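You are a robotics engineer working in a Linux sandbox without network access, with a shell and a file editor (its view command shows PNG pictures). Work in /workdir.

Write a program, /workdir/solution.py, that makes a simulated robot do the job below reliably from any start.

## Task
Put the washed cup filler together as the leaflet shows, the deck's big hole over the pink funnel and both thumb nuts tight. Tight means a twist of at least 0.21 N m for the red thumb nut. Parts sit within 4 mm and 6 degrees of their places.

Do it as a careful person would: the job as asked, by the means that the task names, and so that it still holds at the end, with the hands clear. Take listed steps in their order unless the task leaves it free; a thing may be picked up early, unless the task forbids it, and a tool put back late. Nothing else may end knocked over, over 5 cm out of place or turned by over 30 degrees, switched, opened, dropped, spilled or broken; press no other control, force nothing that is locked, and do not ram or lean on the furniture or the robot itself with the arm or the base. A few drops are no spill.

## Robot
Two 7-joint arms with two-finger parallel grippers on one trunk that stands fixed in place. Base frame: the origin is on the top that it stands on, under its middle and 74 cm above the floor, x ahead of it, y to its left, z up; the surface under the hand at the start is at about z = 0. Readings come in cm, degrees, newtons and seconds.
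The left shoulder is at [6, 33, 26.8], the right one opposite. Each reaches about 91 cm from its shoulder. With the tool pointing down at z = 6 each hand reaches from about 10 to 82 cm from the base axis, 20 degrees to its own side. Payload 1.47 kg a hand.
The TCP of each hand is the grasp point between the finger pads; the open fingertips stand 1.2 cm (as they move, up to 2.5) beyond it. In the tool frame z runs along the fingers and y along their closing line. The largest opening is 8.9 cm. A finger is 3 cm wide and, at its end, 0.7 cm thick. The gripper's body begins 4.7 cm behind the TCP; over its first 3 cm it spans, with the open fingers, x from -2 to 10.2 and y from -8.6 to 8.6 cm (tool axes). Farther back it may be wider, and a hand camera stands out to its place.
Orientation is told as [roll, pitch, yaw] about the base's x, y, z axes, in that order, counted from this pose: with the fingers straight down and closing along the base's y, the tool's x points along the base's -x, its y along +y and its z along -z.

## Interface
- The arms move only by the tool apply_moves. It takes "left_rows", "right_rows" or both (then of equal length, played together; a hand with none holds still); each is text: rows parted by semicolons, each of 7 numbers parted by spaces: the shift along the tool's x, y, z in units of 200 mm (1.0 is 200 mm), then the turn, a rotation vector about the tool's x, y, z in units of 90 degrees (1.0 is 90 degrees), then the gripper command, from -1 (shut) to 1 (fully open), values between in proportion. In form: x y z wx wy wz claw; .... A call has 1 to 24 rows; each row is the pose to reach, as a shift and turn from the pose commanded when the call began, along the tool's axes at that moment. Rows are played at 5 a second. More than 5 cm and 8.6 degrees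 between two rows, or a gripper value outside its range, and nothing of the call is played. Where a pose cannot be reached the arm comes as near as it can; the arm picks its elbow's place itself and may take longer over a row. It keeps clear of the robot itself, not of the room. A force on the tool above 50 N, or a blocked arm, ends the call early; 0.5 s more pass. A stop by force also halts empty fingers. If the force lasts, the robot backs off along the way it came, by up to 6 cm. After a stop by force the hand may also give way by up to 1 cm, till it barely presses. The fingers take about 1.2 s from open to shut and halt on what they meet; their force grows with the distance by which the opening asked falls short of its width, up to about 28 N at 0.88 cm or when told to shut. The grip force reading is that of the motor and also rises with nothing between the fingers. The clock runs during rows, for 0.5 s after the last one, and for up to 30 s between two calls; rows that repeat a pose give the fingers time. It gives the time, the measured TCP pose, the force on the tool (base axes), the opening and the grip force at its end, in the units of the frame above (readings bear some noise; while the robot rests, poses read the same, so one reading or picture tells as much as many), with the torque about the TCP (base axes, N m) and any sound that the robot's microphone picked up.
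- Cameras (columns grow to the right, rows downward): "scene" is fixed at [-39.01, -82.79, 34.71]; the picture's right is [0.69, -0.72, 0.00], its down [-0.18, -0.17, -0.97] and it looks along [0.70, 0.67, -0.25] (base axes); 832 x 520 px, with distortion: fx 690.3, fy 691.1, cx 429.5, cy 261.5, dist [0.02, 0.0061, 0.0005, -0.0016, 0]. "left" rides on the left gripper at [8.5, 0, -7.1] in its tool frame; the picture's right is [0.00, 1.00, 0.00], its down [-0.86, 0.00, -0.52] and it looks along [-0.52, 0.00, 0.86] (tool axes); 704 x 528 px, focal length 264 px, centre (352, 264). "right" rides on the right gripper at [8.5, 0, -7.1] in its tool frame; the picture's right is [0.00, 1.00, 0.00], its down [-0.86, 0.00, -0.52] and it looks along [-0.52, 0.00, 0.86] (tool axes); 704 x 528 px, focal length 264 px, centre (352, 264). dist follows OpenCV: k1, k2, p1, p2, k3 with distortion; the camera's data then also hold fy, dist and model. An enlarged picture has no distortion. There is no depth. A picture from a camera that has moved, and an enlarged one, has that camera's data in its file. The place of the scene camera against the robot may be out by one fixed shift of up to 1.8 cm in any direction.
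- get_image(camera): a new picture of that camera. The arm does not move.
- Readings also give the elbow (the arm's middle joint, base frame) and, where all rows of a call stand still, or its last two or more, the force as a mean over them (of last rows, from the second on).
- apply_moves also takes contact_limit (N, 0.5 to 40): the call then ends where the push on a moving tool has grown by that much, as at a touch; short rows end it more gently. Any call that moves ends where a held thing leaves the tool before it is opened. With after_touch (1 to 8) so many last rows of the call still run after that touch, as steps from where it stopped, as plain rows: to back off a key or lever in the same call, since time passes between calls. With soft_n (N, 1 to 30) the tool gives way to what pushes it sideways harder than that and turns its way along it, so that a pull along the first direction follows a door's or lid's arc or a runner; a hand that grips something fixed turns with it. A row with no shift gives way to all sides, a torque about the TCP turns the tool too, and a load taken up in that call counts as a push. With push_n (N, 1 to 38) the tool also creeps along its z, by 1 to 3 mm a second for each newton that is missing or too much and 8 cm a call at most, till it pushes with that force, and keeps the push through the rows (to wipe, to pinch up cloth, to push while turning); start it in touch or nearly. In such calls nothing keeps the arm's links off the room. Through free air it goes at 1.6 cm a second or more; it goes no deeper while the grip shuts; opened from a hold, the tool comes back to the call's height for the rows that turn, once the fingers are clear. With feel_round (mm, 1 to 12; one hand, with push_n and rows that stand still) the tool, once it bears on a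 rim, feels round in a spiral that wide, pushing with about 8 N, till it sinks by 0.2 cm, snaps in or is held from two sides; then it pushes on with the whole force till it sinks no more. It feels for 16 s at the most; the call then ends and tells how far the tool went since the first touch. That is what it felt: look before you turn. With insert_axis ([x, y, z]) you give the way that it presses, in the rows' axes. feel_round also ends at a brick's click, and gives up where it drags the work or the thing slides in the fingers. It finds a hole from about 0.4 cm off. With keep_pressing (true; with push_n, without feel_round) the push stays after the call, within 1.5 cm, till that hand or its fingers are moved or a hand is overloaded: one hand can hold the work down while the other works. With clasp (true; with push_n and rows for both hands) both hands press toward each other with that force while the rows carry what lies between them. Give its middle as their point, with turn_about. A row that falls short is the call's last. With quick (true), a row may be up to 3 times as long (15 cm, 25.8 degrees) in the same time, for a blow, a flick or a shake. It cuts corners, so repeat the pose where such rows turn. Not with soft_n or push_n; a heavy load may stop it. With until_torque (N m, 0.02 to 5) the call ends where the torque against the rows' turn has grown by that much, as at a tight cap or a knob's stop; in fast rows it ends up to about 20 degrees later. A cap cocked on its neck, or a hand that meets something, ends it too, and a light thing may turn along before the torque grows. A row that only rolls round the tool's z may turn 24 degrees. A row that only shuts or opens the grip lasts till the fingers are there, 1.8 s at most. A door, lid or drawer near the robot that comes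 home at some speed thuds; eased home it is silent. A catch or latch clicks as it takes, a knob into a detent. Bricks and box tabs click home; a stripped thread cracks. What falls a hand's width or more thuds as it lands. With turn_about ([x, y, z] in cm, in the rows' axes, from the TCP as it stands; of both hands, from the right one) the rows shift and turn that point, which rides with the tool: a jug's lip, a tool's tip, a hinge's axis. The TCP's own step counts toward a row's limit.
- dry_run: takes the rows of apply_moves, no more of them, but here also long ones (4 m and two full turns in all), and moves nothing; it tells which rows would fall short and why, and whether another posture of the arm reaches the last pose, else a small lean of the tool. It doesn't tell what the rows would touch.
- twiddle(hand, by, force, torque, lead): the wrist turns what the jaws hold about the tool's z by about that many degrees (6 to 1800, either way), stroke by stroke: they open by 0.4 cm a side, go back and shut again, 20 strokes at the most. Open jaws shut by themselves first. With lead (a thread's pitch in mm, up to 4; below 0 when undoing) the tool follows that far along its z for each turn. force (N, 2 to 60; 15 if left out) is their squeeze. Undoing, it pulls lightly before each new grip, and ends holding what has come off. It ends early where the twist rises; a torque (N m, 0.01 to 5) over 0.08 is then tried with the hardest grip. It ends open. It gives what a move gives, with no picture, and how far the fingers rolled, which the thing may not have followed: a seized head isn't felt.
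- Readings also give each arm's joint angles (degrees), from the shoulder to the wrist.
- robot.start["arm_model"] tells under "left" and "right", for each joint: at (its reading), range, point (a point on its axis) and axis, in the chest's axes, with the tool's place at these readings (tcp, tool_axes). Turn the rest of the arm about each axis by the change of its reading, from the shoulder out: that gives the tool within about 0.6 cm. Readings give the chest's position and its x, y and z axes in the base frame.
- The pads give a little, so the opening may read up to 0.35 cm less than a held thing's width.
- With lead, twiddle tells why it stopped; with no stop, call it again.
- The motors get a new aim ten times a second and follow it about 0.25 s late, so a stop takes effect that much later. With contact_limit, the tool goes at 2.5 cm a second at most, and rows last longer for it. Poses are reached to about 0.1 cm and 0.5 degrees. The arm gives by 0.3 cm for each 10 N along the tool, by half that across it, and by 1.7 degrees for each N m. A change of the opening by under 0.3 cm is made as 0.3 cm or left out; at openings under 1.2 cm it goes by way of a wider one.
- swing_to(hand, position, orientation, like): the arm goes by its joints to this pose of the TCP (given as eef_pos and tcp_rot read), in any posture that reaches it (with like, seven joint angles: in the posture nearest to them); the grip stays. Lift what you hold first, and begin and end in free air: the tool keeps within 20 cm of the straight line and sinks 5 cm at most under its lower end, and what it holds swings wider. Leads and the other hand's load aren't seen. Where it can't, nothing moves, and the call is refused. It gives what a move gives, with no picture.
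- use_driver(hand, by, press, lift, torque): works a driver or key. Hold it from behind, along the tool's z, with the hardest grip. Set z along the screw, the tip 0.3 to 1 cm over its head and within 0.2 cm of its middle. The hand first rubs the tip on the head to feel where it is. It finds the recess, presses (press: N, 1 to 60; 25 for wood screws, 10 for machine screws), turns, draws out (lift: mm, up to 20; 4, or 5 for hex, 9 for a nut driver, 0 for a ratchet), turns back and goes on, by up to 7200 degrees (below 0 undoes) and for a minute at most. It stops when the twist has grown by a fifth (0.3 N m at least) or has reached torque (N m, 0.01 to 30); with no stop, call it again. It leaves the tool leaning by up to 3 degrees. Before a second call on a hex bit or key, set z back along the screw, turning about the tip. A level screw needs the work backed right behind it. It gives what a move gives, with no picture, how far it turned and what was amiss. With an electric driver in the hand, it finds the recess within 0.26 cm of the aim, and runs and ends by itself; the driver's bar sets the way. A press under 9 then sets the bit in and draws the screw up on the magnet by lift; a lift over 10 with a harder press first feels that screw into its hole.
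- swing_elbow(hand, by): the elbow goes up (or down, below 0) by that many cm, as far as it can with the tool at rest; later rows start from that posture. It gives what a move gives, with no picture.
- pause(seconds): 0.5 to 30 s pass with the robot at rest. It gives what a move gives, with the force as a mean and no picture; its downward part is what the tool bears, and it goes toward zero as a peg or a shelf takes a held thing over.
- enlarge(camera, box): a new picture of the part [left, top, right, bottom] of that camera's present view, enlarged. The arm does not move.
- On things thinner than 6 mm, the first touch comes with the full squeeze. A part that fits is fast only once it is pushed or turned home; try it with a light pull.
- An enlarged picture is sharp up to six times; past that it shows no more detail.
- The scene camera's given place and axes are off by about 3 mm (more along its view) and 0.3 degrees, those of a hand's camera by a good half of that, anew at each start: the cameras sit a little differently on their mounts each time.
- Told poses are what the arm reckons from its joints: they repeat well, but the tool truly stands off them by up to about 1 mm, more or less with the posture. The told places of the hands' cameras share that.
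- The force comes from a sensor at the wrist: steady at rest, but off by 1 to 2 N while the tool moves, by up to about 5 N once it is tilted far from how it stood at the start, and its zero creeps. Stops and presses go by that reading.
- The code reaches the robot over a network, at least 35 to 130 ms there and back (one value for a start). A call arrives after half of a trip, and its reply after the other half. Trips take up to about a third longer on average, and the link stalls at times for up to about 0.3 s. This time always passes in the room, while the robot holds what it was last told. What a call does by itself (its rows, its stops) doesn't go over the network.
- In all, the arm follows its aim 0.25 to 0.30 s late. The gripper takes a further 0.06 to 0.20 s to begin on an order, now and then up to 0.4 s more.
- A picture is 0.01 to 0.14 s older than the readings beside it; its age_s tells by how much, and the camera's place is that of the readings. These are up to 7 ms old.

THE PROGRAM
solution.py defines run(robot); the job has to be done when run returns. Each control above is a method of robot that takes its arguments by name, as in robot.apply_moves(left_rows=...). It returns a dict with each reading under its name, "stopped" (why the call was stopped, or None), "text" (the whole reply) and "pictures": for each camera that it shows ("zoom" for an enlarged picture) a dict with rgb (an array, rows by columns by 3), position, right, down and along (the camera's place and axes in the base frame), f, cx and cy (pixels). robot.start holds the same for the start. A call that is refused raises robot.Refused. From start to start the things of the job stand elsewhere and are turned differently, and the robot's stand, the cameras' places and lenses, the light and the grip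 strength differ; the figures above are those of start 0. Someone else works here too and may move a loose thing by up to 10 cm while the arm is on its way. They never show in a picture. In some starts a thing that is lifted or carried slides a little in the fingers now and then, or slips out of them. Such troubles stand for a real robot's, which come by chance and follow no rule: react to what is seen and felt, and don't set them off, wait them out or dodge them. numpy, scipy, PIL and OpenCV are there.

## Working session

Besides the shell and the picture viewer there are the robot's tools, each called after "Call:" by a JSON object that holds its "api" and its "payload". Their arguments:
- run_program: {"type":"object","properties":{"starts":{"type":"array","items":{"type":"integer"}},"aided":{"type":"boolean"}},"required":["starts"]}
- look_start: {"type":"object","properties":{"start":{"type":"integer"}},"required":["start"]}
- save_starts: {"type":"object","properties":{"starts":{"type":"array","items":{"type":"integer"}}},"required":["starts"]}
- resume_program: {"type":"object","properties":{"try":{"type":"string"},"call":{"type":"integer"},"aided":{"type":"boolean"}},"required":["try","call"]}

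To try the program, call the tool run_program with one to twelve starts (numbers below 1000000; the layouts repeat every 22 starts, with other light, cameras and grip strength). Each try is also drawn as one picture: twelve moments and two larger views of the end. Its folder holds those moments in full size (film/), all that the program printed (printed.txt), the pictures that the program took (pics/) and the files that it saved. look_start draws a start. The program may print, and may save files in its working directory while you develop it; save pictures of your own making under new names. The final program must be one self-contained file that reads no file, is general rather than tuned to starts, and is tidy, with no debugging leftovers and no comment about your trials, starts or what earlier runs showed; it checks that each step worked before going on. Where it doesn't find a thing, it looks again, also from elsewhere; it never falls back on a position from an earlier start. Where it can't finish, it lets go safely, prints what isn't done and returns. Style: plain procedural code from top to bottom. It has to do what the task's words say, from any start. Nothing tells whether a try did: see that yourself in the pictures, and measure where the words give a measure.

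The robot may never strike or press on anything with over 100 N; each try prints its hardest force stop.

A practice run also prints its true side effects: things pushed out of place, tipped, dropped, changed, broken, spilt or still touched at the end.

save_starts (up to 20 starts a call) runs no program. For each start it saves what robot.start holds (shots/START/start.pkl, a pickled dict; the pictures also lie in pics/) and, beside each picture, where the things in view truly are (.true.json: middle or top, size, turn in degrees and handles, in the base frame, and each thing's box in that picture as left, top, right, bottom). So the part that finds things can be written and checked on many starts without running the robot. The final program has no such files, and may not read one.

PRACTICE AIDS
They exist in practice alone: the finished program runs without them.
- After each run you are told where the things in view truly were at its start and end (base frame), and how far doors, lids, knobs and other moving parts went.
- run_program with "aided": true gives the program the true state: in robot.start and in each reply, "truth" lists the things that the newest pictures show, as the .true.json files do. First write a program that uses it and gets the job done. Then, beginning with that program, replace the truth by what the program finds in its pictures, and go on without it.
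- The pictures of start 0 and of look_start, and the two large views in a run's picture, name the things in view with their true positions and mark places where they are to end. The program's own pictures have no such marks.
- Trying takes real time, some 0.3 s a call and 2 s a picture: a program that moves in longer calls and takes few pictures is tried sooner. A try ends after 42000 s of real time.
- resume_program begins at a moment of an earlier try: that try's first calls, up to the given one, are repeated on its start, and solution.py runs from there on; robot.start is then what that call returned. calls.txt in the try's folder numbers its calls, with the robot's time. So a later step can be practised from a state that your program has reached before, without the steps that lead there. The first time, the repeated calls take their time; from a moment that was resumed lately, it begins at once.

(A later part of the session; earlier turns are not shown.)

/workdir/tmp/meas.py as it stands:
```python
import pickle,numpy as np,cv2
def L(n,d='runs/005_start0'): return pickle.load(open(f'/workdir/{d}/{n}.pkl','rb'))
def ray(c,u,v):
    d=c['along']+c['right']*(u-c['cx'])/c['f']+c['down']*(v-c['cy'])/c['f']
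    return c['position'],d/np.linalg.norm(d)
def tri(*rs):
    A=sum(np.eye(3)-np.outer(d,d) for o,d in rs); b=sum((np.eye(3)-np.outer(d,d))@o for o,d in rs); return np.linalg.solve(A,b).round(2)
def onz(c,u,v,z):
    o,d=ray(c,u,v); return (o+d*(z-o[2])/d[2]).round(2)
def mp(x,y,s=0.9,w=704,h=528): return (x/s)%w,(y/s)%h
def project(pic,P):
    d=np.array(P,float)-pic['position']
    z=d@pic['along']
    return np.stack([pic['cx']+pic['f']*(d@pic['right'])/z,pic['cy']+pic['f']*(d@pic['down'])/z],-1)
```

View /workdir/start0/pics/000_scene.png

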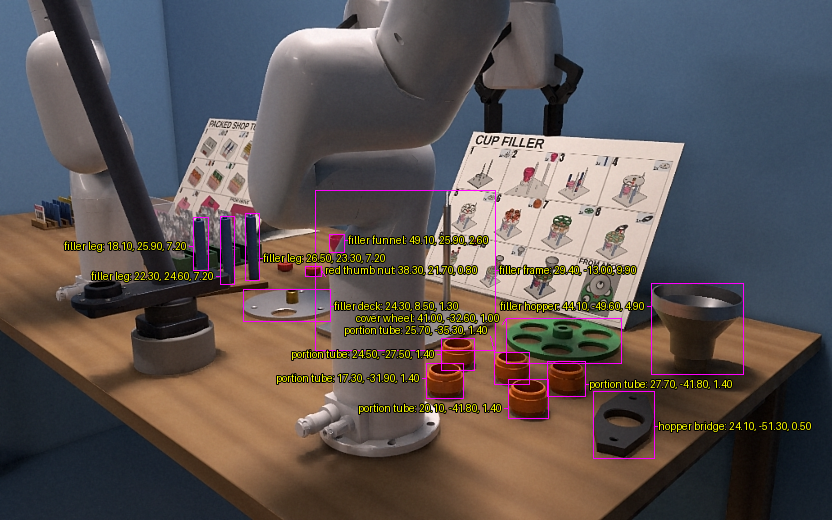

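View /workdir/start0/pics/000_right.png

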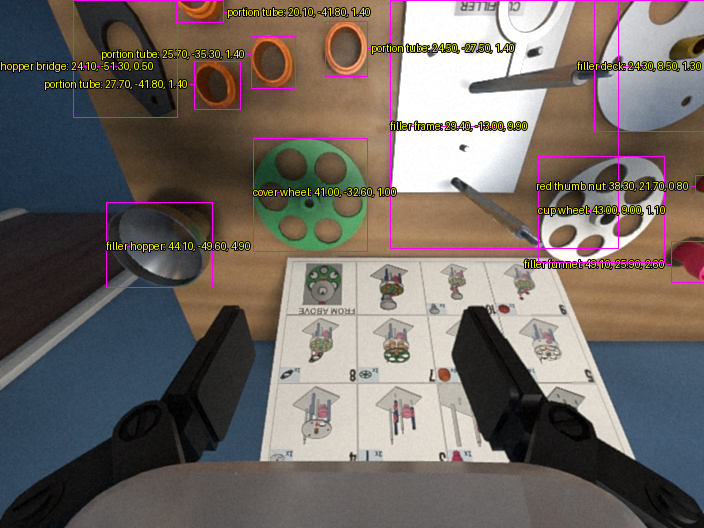

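View /workdir/start0/pics/000_left.png

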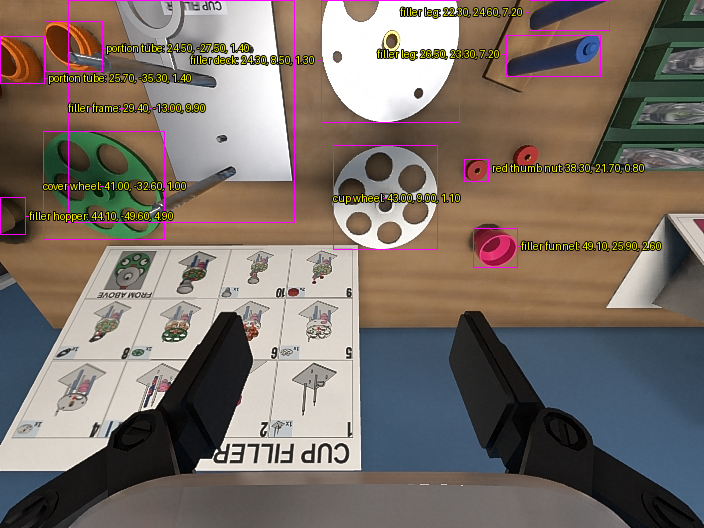

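```bash
cd /workdir && cat tmp/bundle.py tmp/geo.py tmp/mont.py; cat shots/0/pics/000_right.true.json | head -60; python3 - <<'E'
import pickle
s=pickle.load(open('shots/0/start.pkl','rb'))
for k,v in s.items():
    if k not in('pictures',): print(k,str(v)[:1800])
print({k:(v if k!='rgb' else v.shape) for k,v in s['pictures']['left'].items()})
E
```

```text
import sys,glob; sys.path.insert(0,'/workdir/tmp')
from meas import *
from scipy.optimize import least_squares
from scipy.spatial.transform import Rotation as Rot
def grad(pic,s=1.0):
    if 'g' not in pic:
        im=cv2.GaussianBlur(np.sqrt(pic['rgb'].astype(np.float32))*16,(0,0),s)
        pic['g']=(cv2.Sobel(im,-1,1,0)/8,cv2.Sobel(im,-1,0,1)/8)
    return pic['g']
def corr(pic,c):
    A=np.stack([pic['right'],pic['down'],pic['along']],1)
    B=A@Rot.from_rotvec(c[3:6],degrees=True).as_matrix()
    return dict(pic,position=pic['position']+A@c[:3],right=B[:,0],down=B[:,1],along=B[:,2])
def circ(x,y,z,r,n=60):
    a=np.linspace(0,2*np.pi,n,endpoint=False)
    return np.stack([x+r*np.cos(a),y+r*np.sin(a),z+0*a,-np.sin(a),np.cos(a),0*a],1)
def line(p,q,n=30):
    p=np.array(p,float);q=np.array(q,float); t=np.linspace(.04,.96,n)[:,None]
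    return np.hstack([p+(q-p)*t,np.tile((q-p)/np.linalg.norm(q-p),(n,1))])
def place(M,x,y,yaw,z=0):
    R=Rot.from_euler('z',yaw,degrees=True).as_matrix()
    return np.hstack([M[:,:3]@R.T+[x,y,z],M[:,3:]@R.T])
def assoc(pic,M,W):
    u=project(pic,M[:,:3]); t=project(pic,M[:,:3]+M[:,3:]*.01)-u; t/=np.linalg.norm(t,axis=1)[:,None]
    n=np.stack([t[:,1],-t[:,0]],1)
    sc=pic['f']/((M[:,:3]-pic['position'])@pic['along'])
    Wp=max(2.,W*sc.mean())
    s=np.arange(-Wp-1,Wp+1.01,.25)
    X=(u[:,0,None]+n[:,0,None]*s-.5).astype(np.float32);Y=(u[:,1,None]+n[:,1,None]*s-.5).astype(np.float32)
    gx,gy=[cv2.remap(g,X,Y,cv2.INTER_CUBIC) for g in grad(pic)]
    gn=np.linalg.norm(gx*n[:,None,:1]+gy*n[:,None,1:],axis=2); gt=np.linalg.norm(gx*t[:,None,:1]+gy*t[:,None,1:],axis=2)
    pk=(gn>np.roll(gn,1,1))&(gn>=np.roll(gn,-1,1))&(gn>2.5*gt)&(gn>2.0); pk[:,0]=pk[:,-1]=False
    w=pk*(gn/(gn+4))*np.exp(-.5*(s/(Wp*.6))**2)
    k=w.argmax(1); ok=w.max(1)>0.05
    return u+n*s[k][:,None],n,ok/sc
def solve(views,model,x0,Ws=(.3,.2,.1,.06,.04),prior=None,cam=None):
    x=np.array(x0,float)
    for W in Ws:
        def cams(x): return [corr(p,x[:6] if cam is None else cam) for p in views]
        for p in views: grad(p)
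        A=[assoc(p,model(x,p),W) for p in cams(x)]
        def res(x):
            r=[((project(p,model(x,p)[:,:3])-q)*n).sum(1)*w for p,(q,n,w) in zip(cams(x),A)]
            return np.concatenate(r+[(x-x0)*(0.01 if prior is None else prior)])
        for it in range(4):
            r=res(x); J=np.stack([(res(x+1e-4*e)-r)/1e-4 for e in np.eye(len(x))],1)
            w=1/(1+(r/(W/3))**2); w[-len(x):]=1
            x=x-np.clip(np.linalg.solve(J.T@(J*w[:,None])+np.eye(len(x))*1.0,J.T@(w*r)),-W/2,W/2)
    r=res(x); W<.035 and print('rms',np.sqrt(np.mean(r[r!=0]**2)).round(4),'frac',(r!=0).mean().round(2))
    return x
def overlay(views,model,x,cam,out,cols=3,scale=.9,col=(0,255,255)):
    ims=[]
    for p in views:
        p=corr(p,cam); im=np.ascontiguousarray(p['rgb'][...,::-1]); im=cv2.copyMakeBorder(im,0,max(0,528-im.shape[0]),0,max(0,704-im.shape[1]),0)[:528,:704].copy()
        for u in project(p,model(x,p)[:,:3])-.5: cv2.circle(im,(int(u[0]*8),int(u[1]*8)),6,col,-1,cv2.LINE_AA,3)
        ims.append(im)
    while len(ims)%cols: ims.append(ims[0]*0)
    M=np.vstack([np.hstack(ims[i:i+cols]) for i in range(0,len(ims),cols)])
    cv2.imwrite(out,cv2.resize(M,None,fx=scale,fy=scale,interpolation=cv2.INTER_AREA))
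def V(n): return [pickle.load(open(f,'rb')) for f in sorted(glob.glob(f'/workdir/runs/007_start0/{n}[0-9].pkl'))]
import sys,math; sys.path.insert(0,'/workdir/tmp')
from bundle import *
exec(open('/workdir/src/20_edges.py').read())
np.set_printoptions(precision=3,suppress=True,linewidth=200)
def lathe(x,y,*pr):
    p=np.array(pr,float); p[:,1]+=np.arange(len(p))*1e-6; return (x,y,p)
def shape(solids=(),holes=(),slabs=(),spacing=.3,span=5): return dict(solids=list(solids),holes=list(holes),slabs=list(slabs),spacing=spacing,span=span)
DBG=0
def fitgeo(views,build,par,pose0,cam,free=None,Ws=(.15,.1,.06,.04,.03),out=None,fitcam=False,cols=3,pw=0.05):
    names=[k for k in par if free is None or k in free]
    x0=np.array(list(cam)+list(pose0)+[par[k] for k in names],float)
    # freeze sampling counts via the initial shape
    global circle,segment
    c0,s0=circle,segment
    cache={}
    def model(x,p,fresh=False):
        global circle,segment
        d=dict(par); d.update(zip(names,x[9:]))
        sh=build(d); R=Rot.from_euler('z',x[8],degrees=True).as_matrix()
        key=id(p['rgb'])
        if key not in cache:
            eye=R.T@(p['position']-[x[6],x[7],0]); counts=[]
            def c1(*a): r=c0(*a); counts.append(len(r)); return r
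            def s1(*a): r=s0(*a); counts.append(len(r)); return r
            circle,segment=c1,s1; M=all_edges(sh,eye); circle,segment=c0,s0
            cache[key]=(eye,counts,~hidden(sh,M[:,:3],eye),sh)
        eye,counts,vis,sh0=cache[key]; it=iter(counts)
        def c2(cx,cy,z,r,sp): return circ(cx,cy,z,r,next(it))
        def s2(a,b,sp): return s0(a,b,np.linalg.norm(np.array(a)-b)/(next(it)+.5))
        circle,segment=c2,s2
        try: M=all_edges(sh,eye)
        finally: circle,segment=c0,s0
        return place(M[vis],x[6],x[7],x[8])
    prior=np.array([0.01 if fitcam else 100]*6+[.01]*3+[pw]*len(names))
    x=x0.copy()
    for W in Ws:
        cache.clear()
        x=solve(views,model,x,Ws=(W,),prior=prior); DBG and print(x)
    print('cam',x[:6],'pose',x[6:9]); print({k:round(float(v),3) for k,v in zip(names,x[9:])})
    cache.clear()
    if out: overlay(views,model,x,x[:6],out,cols=cols)
    return x
def ring6(R,*pr): return [lathe(R*math.cos(a),R*math.sin(a),*pr) for a in np.radians(np.arange(6)*60)]
def wheel(d):
    return shape([lathe(0,0,(7.9,0),(7.9,d['t']),(d['hr'],d['t']),(d['hr'],d['hz']-d['hc']),(d['hr2'],d['hz']))],
      ring6(d['R'],(d['rb'],d['zb']),(d['r'],d['t']-d['c']),(d['rc'],d['t']))+[lathe(0,0,(d['b'],0),(d['b'],d['hz']))],spacing=.4)
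import sys, cv2, numpy as np
def mont(files,out,cols,scale=1.0):
    ims=[cv2.imread(f) for f in files]
    h=max(i.shape[0] for i in ims); w=max(i.shape[1] for i in ims)
    rows=(len(ims)+cols-1)//cols
    M=np.zeros((rows*h,cols*w,3),np.uint8)
    for k,i in enumerate(ims):
        M[(k//cols)*h:(k//cols)*h+i.shape[0],(k%cols)*w:(k%cols)*w+i.shape[1]]=i
    if scale!=1: M=cv2.resize(M,None,fx=scale,fy=scale,interpolation=cv2.INTER_AREA)
    cv2.imwrite(out,M)
if __name__=='__main__':
    mont(sys.argv[4:],sys.argv[1],int(sys.argv[2]),float(sys.argv[3]))
{"time_s": 0.0, "things": [{"name": "filler frame", "centre": [29.4, -13.0, 9.9], "size": [17.0, 20.8, 19.7], "yaw": -90.0, "tilt": 0, "foot_top_z": [0.0, 19.7], "box": [390, 0, 618, 248]}, {"name": "filler funnel", "centre": [49.1, 25.9, 2.6], "size": [5.4, 5.1, 5.2], "yaw": -72.0, "tilt": 0, "foot_top_z": [0.0, 5.2], "box": [671, 241, 704, 282]}, {"name": "filler leg", "centre": [18.1, 25.9, 7.2], "size": [1.8, 1.8, 12.0], "yaw": -107.0, "tilt": 0, "foot_top_z": [1.2, 13.2]}, {"name": "filler leg", "centre": [22.3, 24.6, 7.2], "size": [1.8, 1.8, 12.0], "yaw": -107.0, "tilt": 0, "foot_top_z": [1.2, 13.2]}, {"name": "filler leg", "centre": [26.5, 23.3, 7.2], "size": [1.8, 1.8, 12.0], "yaw": -107.0, "tilt": 0, "foot_top_z": [1.2, 13.2]}, {"name": "filler deck", "centre": [24.3, 8.5, 1.3], "size": [15.8, 15.8, 2.6], "yaw": -50.0, "tilt": 0, "foot_top_z": [0.0, 2.6], "box": [594, 0, 704, 131]}, {"name": "cup wheel", "centre": [43.0, 9.0, 1.1], "size": [15.8, 15.8, 2.1], "yaw": -78.0, "tilt": 0, "foot_top_z": [0.0, 2.1], "box": [538, 156, 664, 262]}, {"name": "portion tube", "centre": [17.3, -31.9, 1.4], "size": [4.3, 4.1, 2.9], "yaw": -117.0, "tilt": 0, "foot_top_z": [0.0, 2.9]}, {"name": "portion tube", "centre": [20.1,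 -41.8, 1.4], "size": [4.3, 4.1, 2.9], "yaw": -96.0, "tilt": 0, "foot_top_z": [0.0, 2.9], "box": [176, 0, 223, 22]}, {"name": "portion tube", "centre": [24.5, -27.5, 1.4], "size": [4.3, 4.1, 2.9], "yaw": -82.0, "tilt": 0, "foot_top_z": [0.0, 2.9], "box": [325, 21, 367, 76]}, {"name": "portion tube", "centre": [25.7, -35.3, 1.4], "size": [4.3, 4.1, 2.9], "yaw": -95.0, "tilt": 0, "foot_top_z": [0.0, 2.9], "box": [251, 36, 295, 88]}, {"name": "portion tube", "centre": [27.7, -41.8, 1.4], "size": [4.3, 4.1, 2.9], "yaw": -90.0, "tilt": 0, "foot_top_z": [0.0, 2.9], "box": [194, 61, 240, 109]}, {"name": "cover wheel", "centre": [41.0, -32.6, 1.0], "size": [15.8, 15.8, 2.0], "yaw": -65.0, "tilt": 0, "foot_top_z": [0.0, 2.0], "box": [253, 138, 367, 251]}, {"name": "hopper bridge", "centre": [24.1, -51.3, 0.5], "size": [5.6, 13.2, 1.0], "yaw": -72.0, "tilt": 0, "foot_top_z": [0.0, 1.0], "box": [73, 0, 177, 117]}, {"name": "filler hopper", "centre": [44.1, -49.6, 4.9], "size": [10.6, 10.1, 9.8], "yaw": -94.0, "tilt": 0, "foot_top_z": [0.0, 9.8], "box": [106, 202, 212, 287]}, {"name": "red thumb nut", "centre": [38.3, 21.7, 0.8], "size": [2.9, 2.8, 1.5], "yaw": 92.0, "tilt": 0, "foot_top_z": [0.0, 1.5], "box": [695, 175, 704, 193]}]}stopped None
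text time: 0.0
left_eef_pos: [38.94, 4.03, 32.96]
left_tcp_rot: [0.0, 0.0, 0.0]
left_force: [0.0, 0.0, 0.0]
left_wrist_torque: [0.0, 0.0, 0.0]
left_grip_width: 8.88
left_grip_force: 0.1
left_joint angles: [32.5, -8.0, 8.2, 108.9, 1.2, 79.1, -139.6]
left_elbow: [6.51, 31.8, 56.51]
right_eef_pos: [37.77, -26.76, 29.88]
right_tcp_rot: [0.0, -0.1, 0.0]
right_force: [0.0, 0.0, 0.0]
right_wrist_torque: [0.0, 0.0, 0.0]
right_grip_width: 8.88
right_grip_force: 0.1
right_joint angles: [71.6, -46.4, -42.4, 131.6, -29.3, 86.6, -138.8]
right_elbow: [3.51, -51.69, 49.79]
chest position: [0.0, -0.01, 26.79]
chest axes: [[1.0, 0.0004, 0.0], [-0.0004, 1.0, 0.0], [0.0, 0.0, 1.0]]
time 0.0
left_eef_pos [38.94, 4.03, 32.96]
left_tcp_rot [0.0, 0.0, 0.0]
left_force [0.0, 0.0, 0.0]
left_wrist_torque [0.0, 0.0, 0.0]
left_grip_width 8.88
left_grip_force 0.1
left_joint angles [32.5, -8.0, 8.2, 108.9, 1.2, 79.1, -139.6]
left_elbow [6.51, 31.8, 56.51]
right_eef_pos [37.77, -26.76, 29.88]
right_tcp_rot [0.0, -0.1, 0.0]
right_force [0.0, 0.0, 0.0]
right_wrist_torque [0.0, 0.0, 0.0]
right_grip_width 8.88
right_grip_force 0.1
right_joint angles [71.6, -46.4, -42.4, 131.6, -29.3, 86.6, -138.8]
right_elbow [3.51, -51.69, 49.79]
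chest position [0.0, -0.01, 26.79]
chest axes [[1.0, 0.0004, 0.0], [-0.0004, 1.0, 0.0], [0.0, 0.0, 1.0]]
arm_model {'left': {'at': [32.49, -7.99, 8.16, 108.85, 1.18, 79.05, -139.63], 'range': [[-175.0, 175.0], [-116.0, 118.0], [-175.0, 175.0], [-3.0, 181.0], [-175.0, 175.0], [-95.0, 178.0], [-175.0, 175.0]], 'point': [[6.0, 33.0, 0.0], [6.0, 33.0, 0.0], [2.57, 35.19, 29.02], [6.51, 31.79, 29.74], [33.15, 8.95, 30.85], [33.15, 8.95, 30.85], [38.94, 4.02, 21.15]], 'axis': [[0.0, 0.0, -1.0], [0.5371, 0.8435, 0.0], [0.1172, -0.0746, -0.9903], [0.6503, 0.7594, 0.0197], [-0.7482, 0.6357, 0.1898], [0.6474, 0.7621, -0.0006], [0.0003, 0.0005, 1.0]], 'slides': [False, False, False, False, False, False, False], 'tcp': [38.94, 4.02, 6.17], 'tool_axes': [[-1.0, -0.0005, 0.0003], [-0.0005, 1.0, -0.0005], [-0.0003, -0.0005, -1.0]]}, 'right': {'at': [71.58, -46.37, -42.43, 131.62, -29.33, 86.57, -138.78], 'range': [[-175.0, 175.0], [-116.0, 118.0], [-175.0, 175.0], [-3.0, 181.0], [-175.0, 175.0], [-95.0, 178.0], [-175.0, 175.0]], 'point': [[6.0, -33.0, 0.0], [6.0, -33.0, 0.0], [-0.7, -53.12, 20.22], [3.5, -51.71, 23.02], [32.01, -31.76, 27.76], [32.01, -31.76, 27.76], [37.74, -26.75, 18.06]], 'axis': [[0.0, 0.0, 1.0], [-0.9487, 0.316, 0.0], [-0.2288, -0.6868, 0.6899], [-0.5532, 0.6749, 0.4884], [0.7508, 0.6579, -0.0588], [-0.6591, 0.7521, -0.0007], [0.0012, 0.0001, -1.0]], 'slides': [False, False, False, False, False, False, False], 'tcp': [37.76, -26.75, 3.08], 'tool_axes': [[-1.0, -0.0001, -0.0012], [-0.0001, 1.0, 0.0001], [0.0012, 0.0001, -1.0]]}}
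{'position': array([30.37,  4.06, 40.02]), 'right': array([-0.0014,  1.    , -0.0017]), 'down': array([0.8557, 0.002 , 0.5175]), 'along': array([ 5.175e-01, -8.000e-04, -8.557e-01]), 'f': 263.5, 'cx': 352.0, 'cy': 264.0, 'age_s': 0.045, 'rgb': (528, 704, 3)}
```

```bash
cd /workdir && python3 - <<'E'
import json,glob,pickle
import numpy as np
for s in range(12):
    T={}
    for f in glob.glob(f'shots/{s}/pics/*.true.json'):
        d=json.load(open(f))
        L=d if isinstance(d,list) else d.get('things',d)
        for t in L:
            key=(t['name'],tuple(np.round(t.get('middle',t.get('top')),1)))
            T[key]=t
    st=pickle.load(open(f'shots/{s}/start.pkl','rb'))
    print(s,'L',st['left_eef_pos'],'R',st['right_eef_pos'],'j7',st['left_joint angles'][6],st['right_joint angles'][6])
    print('   ',' '.join('%s(%.0f,%.0f)'%(k[0].split()[-1] if 'wheel' not in k[0] else k[0].split()[0],k[1][0],k[1][1]) for k in sorted(T)))
E
```

```text
Traceback (most recent call last):
  File "<stdin>", line 9, in <module>
TypeError: unsupported operand type(s) for *: 'NoneType' and 'float'
```

```bash
cd /workdir && cat > tmp/lay.py <<'E'
import json,glob,pickle,sys
import numpy as np
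def truth(s):
    T={}
    for f in glob.glob(f'/workdir/shots/{s}/pics/*.true.json'):
        for t in json.load(open(f))['things']:
            T[(t['name'],tuple(t['centre']))]=t
    return T
if __name__=='__main__':
  for s in range(12):
    T=truth(s)
    st=pickle.load(open(f'shots/{s}/start.pkl','rb'))
    print(s,'L',st['left_eef_pos'],'R',st['right_eef_pos'],'j7',st['left_joint angles'][6],st['right_joint angles'][6])
    print('   ',' '.join('%s(%.0f,%.0f)'%(k[0].split()[-1] if 'wheel' not in k[0] else k[0].split()[0],k[1][0],k[1][1]) for k in sorted(T)))
E
python3 tmp/lay.py; python3 tmp/mont.py tmp/m1.png 4 0.55 shots/{1,2,3,4,5,6,7,8,9,10,11,0}/pics/000_scene.png; ls runs/006_start8/pics | head -30
```

```text
0 L [38.94, 4.03, 32.96] R [37.77, -26.76, 29.88] j7 -139.6 -138.8
    cover(41,-33) cup(43,9) deck(24,8) frame(29,-13) funnel(49,26) hopper(44,-50) leg(18,26) leg(22,25) leg(26,23) bridge(24,-51) tube(17,-32) tube(20,-42) tube(24,-28) tube(26,-35) tube(28,-42) nut(38,22)
1 L [48.29, 8.89, 25.72] R [38.53, -25.67, 33.96] j7 -149.9 -139.1
    cover(46,-33) cup(48,9) deck(19,8) frame(34,-13) funnel(49,25) hopper(44,-49) leg(21,26) leg(25,26) leg(30,26) bridge(30,-49) tube(13,-21) tube(20,-42) tube(24,-27) tube(27,-37) tube(31,-26) tube(33,-42)
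2 L [38.83, 5.12, 31.08] R [25.86, -67.78, 31.86] j7 -140.4 120.5
    cover(41,-33) cup(43,9) deck(24,8) frame(29,-13) funnel(48,24) hopper(44,-50) leg(14,24) leg(18,23) leg(23,23) bridge(22,-52) tube(13,-14) tube(15,-25) tube(19,-42) tube(22,-28) tube(26,-42) tube(27,-36)
3 L [51.45, 2.42, 31.99] R [9.14, -72.92, 31.16] j7 -141.5 94.8
    cover(46,-38) cup(43,2) deck(20,4) frame(34,-18) funnel(53,20) hopper(48,-55) leg(20,19) leg(24,19) leg(29,19) bridge(19,-55) tube(18,-39) tube(20,-27) tube(23,-46) tube(26,-38) tube(28,-31) tube(32,-49)
4 L [46.0, 5.17, 25.9] R [46.29, -43.81, 31.06] j7 -144.9 154.1
    cover(41,-33) cup(43,9) deck(24,8) frame(31,-13) funnel(46,26) hopper(40,-50) leg(22,27) leg(26,26) leg(31,25) bridge(19,-51) tube(16,-25) tube(17,-32) tube(24,-28) tube(24,-41) tube(27,-34) nut(38,21)
5 L [38.79, 5.52, 28.25] R [35.32, -29.93, 34.42] j7 -139.9 -138.1
    cover(41,-33) cup(43,8) deck(24,8) frame(29,-13) funnel(46,28) hopper(40,-50) leg(16,23) leg(20,23) leg(25,24) bridge(18,-51) tube(13,-17) tube(20,-30) tube(21,-40) tube(27,-42) tube(27,-36) tube(28,-27)
6 L [38.94, -4.06, 32.07] R [6.82, -73.1, 30.12] j7 -131.4 91.4
    cover(41,-53) cup(43,-11) deck(22,-12) frame(29,-33) funnel(49,5) hopper(42,-70) leg(14,7) leg(18,6) leg(22,4) bridge(26,-72) tube(12,-44) tube(14,-62) tube(21,-50) tube(27,-65) tube(27,-48) tube(28,-54)
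7 L [46.18, -3.29, 25.49] R [6.87, -73.04, 30.39] j7 -136.7 93.1
    cover(41,-53) cup(43,-11) deck(24,-12) frame(29,-33) funnel(44,4) hopper(49,-69) leg(15,6) leg(19,6) leg(23,6) bridge(19,-71) tube(7,-60) tube(14,-56) tube(20,-46) tube(22,-63) tube(27,-48) tube(27,-55)
8 L [38.99, -3.67, 29.28] R [33.6, -31.84, 34.76] j7 -131.8 -142.1
    cover(46,-38) cup(43,3) deck(17,1) frame(34,-18) funnel(60,9) hopper(49,-55) leg(26,24) leg(30,22) leg(34,20) bridge(29,-56) tube(14,-46) tube(16,-27) tube(17,-34) tube(29,-39) tube(31,-46) tube(32,-31)
9 L [39.03, 3.27, 32.6] R [45.83, -34.66, 29.43] j7 -138.9 -159.6
    cover(41,-33) cup(43,9) deck(21,9) frame(29,-13) funnel(47,24) hopper(45,-50) leg(20,25) leg(24,26) leg(28,26) bridge(23,-52) tube(11,-22) tube(19,-31) tube(25,-35) tube(27,-28) tube(27,-43) nut(39,22)
10 L [52.66, 2.84, 31.98] R [46.43, -43.97, 29.95] j7 -141.9 154.3
    cover(46,-33) cup(47,9) deck(19,8) frame(34,-13) funnel(61,18) hopper(46,-50) leg(21,24) leg(26,24) leg(30,24) bridge(26,-50) tube(18,-34) tube(20,-28) tube(29,-26) tube(29,-41) tube(30,-34) nut(34,16)
11 L [39.04, 3.1, 29.14] R [46.23, -33.35, 28.07] j7 -138.2 -157.7
    cover(41,-33) cup(43,9) deck(24,8) frame(31,-13) funnel(47,23) hopper(47,-50) leg(20,26) leg(24,26) bridge(30,-51) tube(13,-44) tube(16,-20) tube(18,-32) tube(24,-42) tube(26,-28) tube(27,-35) nut(32,25)
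000_left.json
000_left.png
000_right.json
000_right.png
000_scene.json
000_scene.png
003_zoom.json
003_zoom.png
004_zoom.json
004_zoom.png
005_zoom.json
005_zoom.png
006_zoom.json
006_zoom.png
007_zoom.json
007_zoom.png
008_zoom.json
008_zoom.png
009_zoom.json
009_zoom.png
010_zoom.json
010_zoom.png
012_zoom.json
012_zoom.png
013_zoom.json
013_zoom.png
014_zoom.json
014_zoom.png
015_zoom.json
015_zoom.png
```

View /workdir/tmp/m1.png

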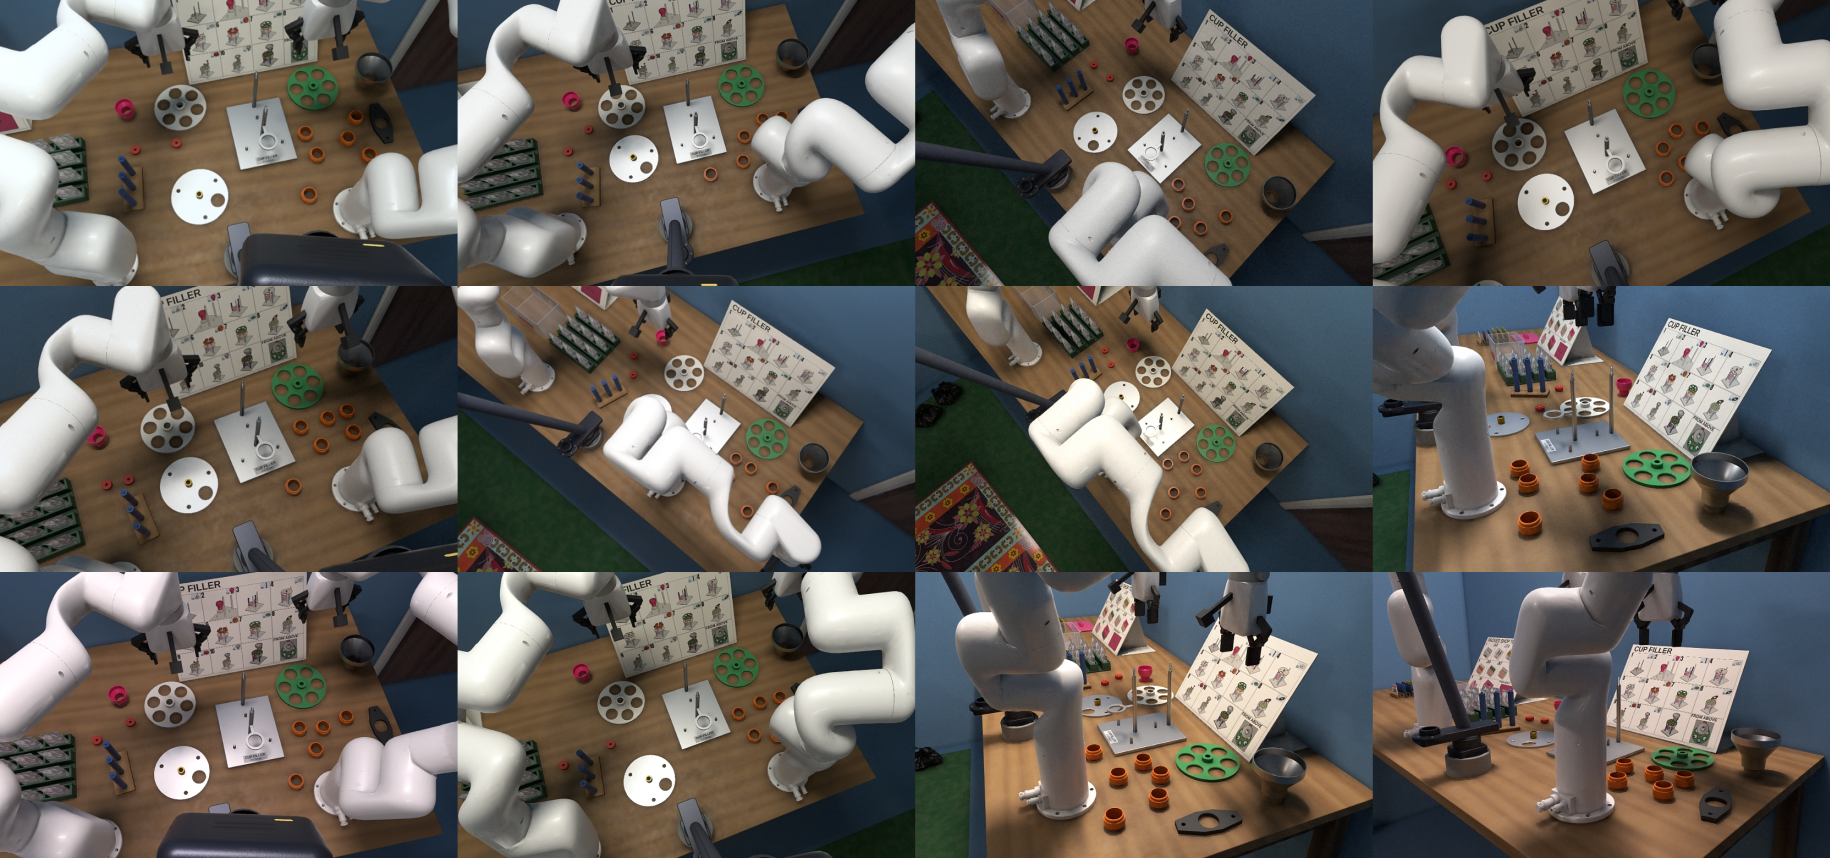

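```bash
cd /workdir && cat runs/006_start8/pics/004_zoom.json; echo; cat runs/006_start8/pics/000_left.json; echo; cat tmp/main.py; tail -5 runs/009_start0/printed.txt; tail -3 runs/009_start0/calls.txt | cut -c1-400
```

```text
{"position": [5.48, -104.8, 48.12], "right": [0.918, -0.3966, 0.0], "down": [-0.1752, -0.4055, -0.8971], "along": [0.3558, 0.8236, -0.4417], "f": 4123.8, "cx": 268.2, "cy": 715.3, "age_s": 0.116}
{"position": [30.41, -3.63, 36.34], "right": [-0.0004, 1.0, 0.0004], "down": [0.8557, 0.0001, 0.5174], "along": [0.5174, 0.0005, -0.8557], "f": 263.5, "cx": 352.0, "cy": 264.0, "age_s": 0.033}
import time
def dry(h,poses):
    p0,Rc=pose(h); rows=[]
    for p,R in poses:
        rows.append(list(Rc.T@(np.array(p)-p0)/20)+list(Rot.from_matrix(Rc.T@R).as_rotvec(degrees=True)/90)+[0.2])
    return S['robot'].dry_run(**{h+'_rows':';'.join(' '.join('%.5f'%v for v in x) for x in rows)})
def run(robot):
    init(robot)
    move('left',[40,35,40])
    first=True
    for turn in (60,90,135,180,225,270):
        cur=pose('right')
        for t in np.linspace(0 if first else last,turn,4)[1:]:
            move('right',[38,-33,30],rot(0,0,-t))
        first=False; last=turn
        print('turn',turn,S['r']['right_joint angles'])
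        for lean in (0,15,30):
            R=Rot.from_euler('y',lean,degrees=True).as_matrix()@rot(0,0,-turn)
            out=[]
            for r in (11,13,15,17,19,21):
                t0=time.time()
                q=dry('right',[([32,-33,16],R),([6+r,-33,12],R),([6+r,-33,3.7],R)])
                print('  lean',lean,'r',r,q['text'][:330].replace('\n',' | '))
    print(q.keys())
    for box in ([0,0,704,528],):
        z=robot.enlarge(camera='right',box=box); print(z['text'],{k:v for k,v in z['pictures']['zoom'].items() if k!='rgb'})
  lean 30 r 17 every row is in reach
  lean 30 r 19 every row is in reach
  lean 30 r 21 every row is in reach
dict_keys(['stopped', 'text', 'every row is in reach', 'pictures'])
1.00 times; it has an f, cx and cy of its own {'position': array([ 37.97, -41.68,  36.96]), 'right': array([-1.0e+00,  7.0e-04, -5.3e-03]), 'down': array([-0.002 ,  0.8557,  0.5175]), 'along': array([ 0.0049,  0.5175, -0.8556]), 'f': 263.5, 'cx': 352.0, 'cy': 264.0, 'age_s': 0.029}
126 34.9 s dry_run
127 35.0 s dry_run
128 35.1 s enlarge
```

```bash
cd /workdir && cat > src/00_head.py <<'E'
"""Puts the cup filler together. Lengths are in cm, angles in degrees, poses are 4 x 4 matrices."""
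import math

import cv2
import numpy as np
from scipy.spatial.transform import Rotation

HANDS = ('left', 'right')
state = {}


class Trouble(Exception):
    """A step did not work as meant."""


# ---------------------------------------------------------------- poses

def shift(x, y, z):
    pose = np.eye(4)
    pose[:3, 3] = x, y, z
    return pose


def spin(x, y, z):
    """The turn by a rotation vector."""
    pose = np.eye(4)
    pose[:3, :3] = Rotation.from_rotvec([x, y, z], degrees=True).as_matrix()
    return pose


def standing(x, y, z, yaw=0.0):
    return shift(x, y, z) @ spin(0, 0, yaw)


def yaw_of(pose):
    return math.degrees(math.atan2(-pose[0, 1], pose[1, 1]))


def rotation_vector(pose):
    return Rotation.from_matrix(pose[:3, :3]).as_rotvec(degrees=True)


def wrapped(angle, period=360.0):
    return (angle + period / 2) % period - period / 2


def inverse(pose):
    return np.linalg.inv(pose)


def moved(pose, points):
    return points @ pose[:3, :3].T + pose[:3, 3]


def gap(a, b):
    """The distance and the angle between two poses."""
    return np.linalg.norm(a[:3, 3] - b[:3, 3]), np.linalg.norm(rotation_vector(inverse(a) @ b))


def between(a, b, share):
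    pose = a @ spin(*rotation_vector(inverse(a) @ b) * share)
    pose[:3, 3] = a[:3, 3] + (b[:3, 3] - a[:3, 3]) * share
    return pose


DOWN = spin(0, 180, 0)


E
cat > src/40_motion.py <<'E'
# ---------------------------------------------------------------- moving the arms

def command(name, **arguments):
    reply = getattr(state['robot'], name)(**arguments)
    if 'left_eef_pos' in reply:
        state['readings'] = reply
    return reply


def reading(hand, name):
    return state['readings'][hand + '_' + name]


def tool_pose(hand):
    pose = shift(*reading(hand, 'eef_pos'))
    pose[:3, :3] = Rotation.from_euler('xyz', reading(hand, 'tcp_rot'), degrees=True).as_matrix()
    return pose @ DOWN


def bearing(hand, pose):
    """The pose's distance and direction from the shoulder, and how far the wrist is wound there."""
    dx, dy = pose[:2, 3] - state['shoulder'][hand]
    direction = math.degrees(math.atan2(dy, dx))
    side = 1 if hand == 'left' else -1
    return math.hypot(dx, dy), direction, side * (yaw_of(pose) - direction) % 360


def present_winding(hand):
    by_joint = reading(hand, 'joint angles')[6] + 180
    return by_joint + wrapped(bearing(hand, tool_pose(hand))[2] - by_joint)


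def about_shoulder(hand, distance, direction, height, winding):
    """The upright tool pose with that bearing."""
    x, y = state['shoulder'][hand]
    side = 1 if hand == 'left' else -1
    return standing(x, y, height, direction) @ standing(distance, 0, 0, side * winding) @ DOWN


def line(start, end, step=4.0):
    distance, angle = gap(start, end)
    count = max(1, math.ceil(distance / step), math.ceil(angle / 7.5))
    return [between(start, end, (k + 1) / count) for k in range(count)]


def arc(hand, start, end, winding):
    """The way round the shoulder from start to end, which never winds the wrist past its stops."""
    first = np.array([*bearing(hand, start)[:2], start[2, 3], winding])
    distance, direction, end_winding = bearing(hand, end)
    last = np.array([distance, direction, end[2, 3], end_winding])
    leans = [inverse(about_shoulder(hand, *place)) @ pose for place, pose in ((first, start), (last, end))]
    count = 0
    while True:
        count += 1
        shares = np.arange(count + 1) / count
        poses = [about_shoulder(hand, *(first + (last - first) * s)) @ between(*leans, s) for s in shares]
        if np.all(np.array([gap(a, b) for a, b in zip(poses, poses[1:])]) < [4.2, 7.8]):
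            return poses[1:]


def rows_for(hand, poses):
    back = inverse(tool_pose(hand))
    claw = np.clip(state['opening'][hand] / 4.445 - 1, -1, 1)
    rows = [[*(back @ pose)[:3, 3] / 20, *rotation_vector(back @ pose) / 90, claw] for pose in poses]
    return {hand + '_rows': '; '.join(' '.join('%.5f' % value for value in row) for row in rows)}


def play(hand, poses, **options):
    """Passes through the poses. Returns why the robot stopped early, if it did."""
    while poses:
        poses = line(tool_pose(hand), poses[0], 4.6) + poses[1:]
        count = 22 if len(poses) > 24 else 24
        stopped = command('apply_moves', **rows_for(hand, poses[:count]), **options)['stopped']
        if stopped:
            return stopped
        poses = poses[count:]
    return None


def set_opening(hand, width):
    state['opening'][hand] = width
    command('apply_moves', **{hand + '_rows': '0 0 0 0 0 0 %.4f' % np.clip(width / 4.445 - 1, -1, 1)})


E
cat > tmp/main.py <<'E'
def tiles(hand):
    for box in ([0,0,352,264],[352,0,704,264],[0,264,352,528],[352,264,704,528]):
        command('enlarge',camera=hand,box=box)
def go(hand,goal):
    here=tool_pose(hand); up=here.copy(); up[2,3]=max(here[2,3],30)
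    print(play(hand,line(here,up)+arc(hand,up,goal,present_winding(hand))), np.round(gap(tool_pose(hand),goal),2), reading(hand,'joint angles'), round(present_winding(hand)), reading(hand,'elbow'))
def run(robot):
    state.update(robot=robot,readings=robot.start,opening={h:8.9 for h in HANDS},shoulder={h:np.array(robot.start['arm_model'][h]['point'][0][:2]) for h in HANDS})
    for hand,s in (('left',1),('right',-1)):
        go(hand,about_shoulder(hand,30,-s*25,42,45)); tiles(hand)
        go(hand,about_shoulder(hand,40,-s*20,42,170)); tiles(hand)
        go(hand,about_shoulder(hand,36,s*25,42,120)); tiles(hand)
    hand='right'
    for goal in (about_shoulder(hand,36,10,30,120),about_shoulder(hand,46,-10,25,200),about_shoulder(hand,26,-10,25,100)):
        go(hand,goal)
        for k in range(4):
            d=inverse(goal)@tool_pose(hand); print('  err',d[:3,3].round(3),rotation_vector(d).round(2), reading(hand,'force'))
            if k==0: command('pause',seconds=1)
            else: play(hand,[goal])
E
cat src/00_head.py src/40_motion.py tmp/main.py > solution.py
```

```text
(no output)
```

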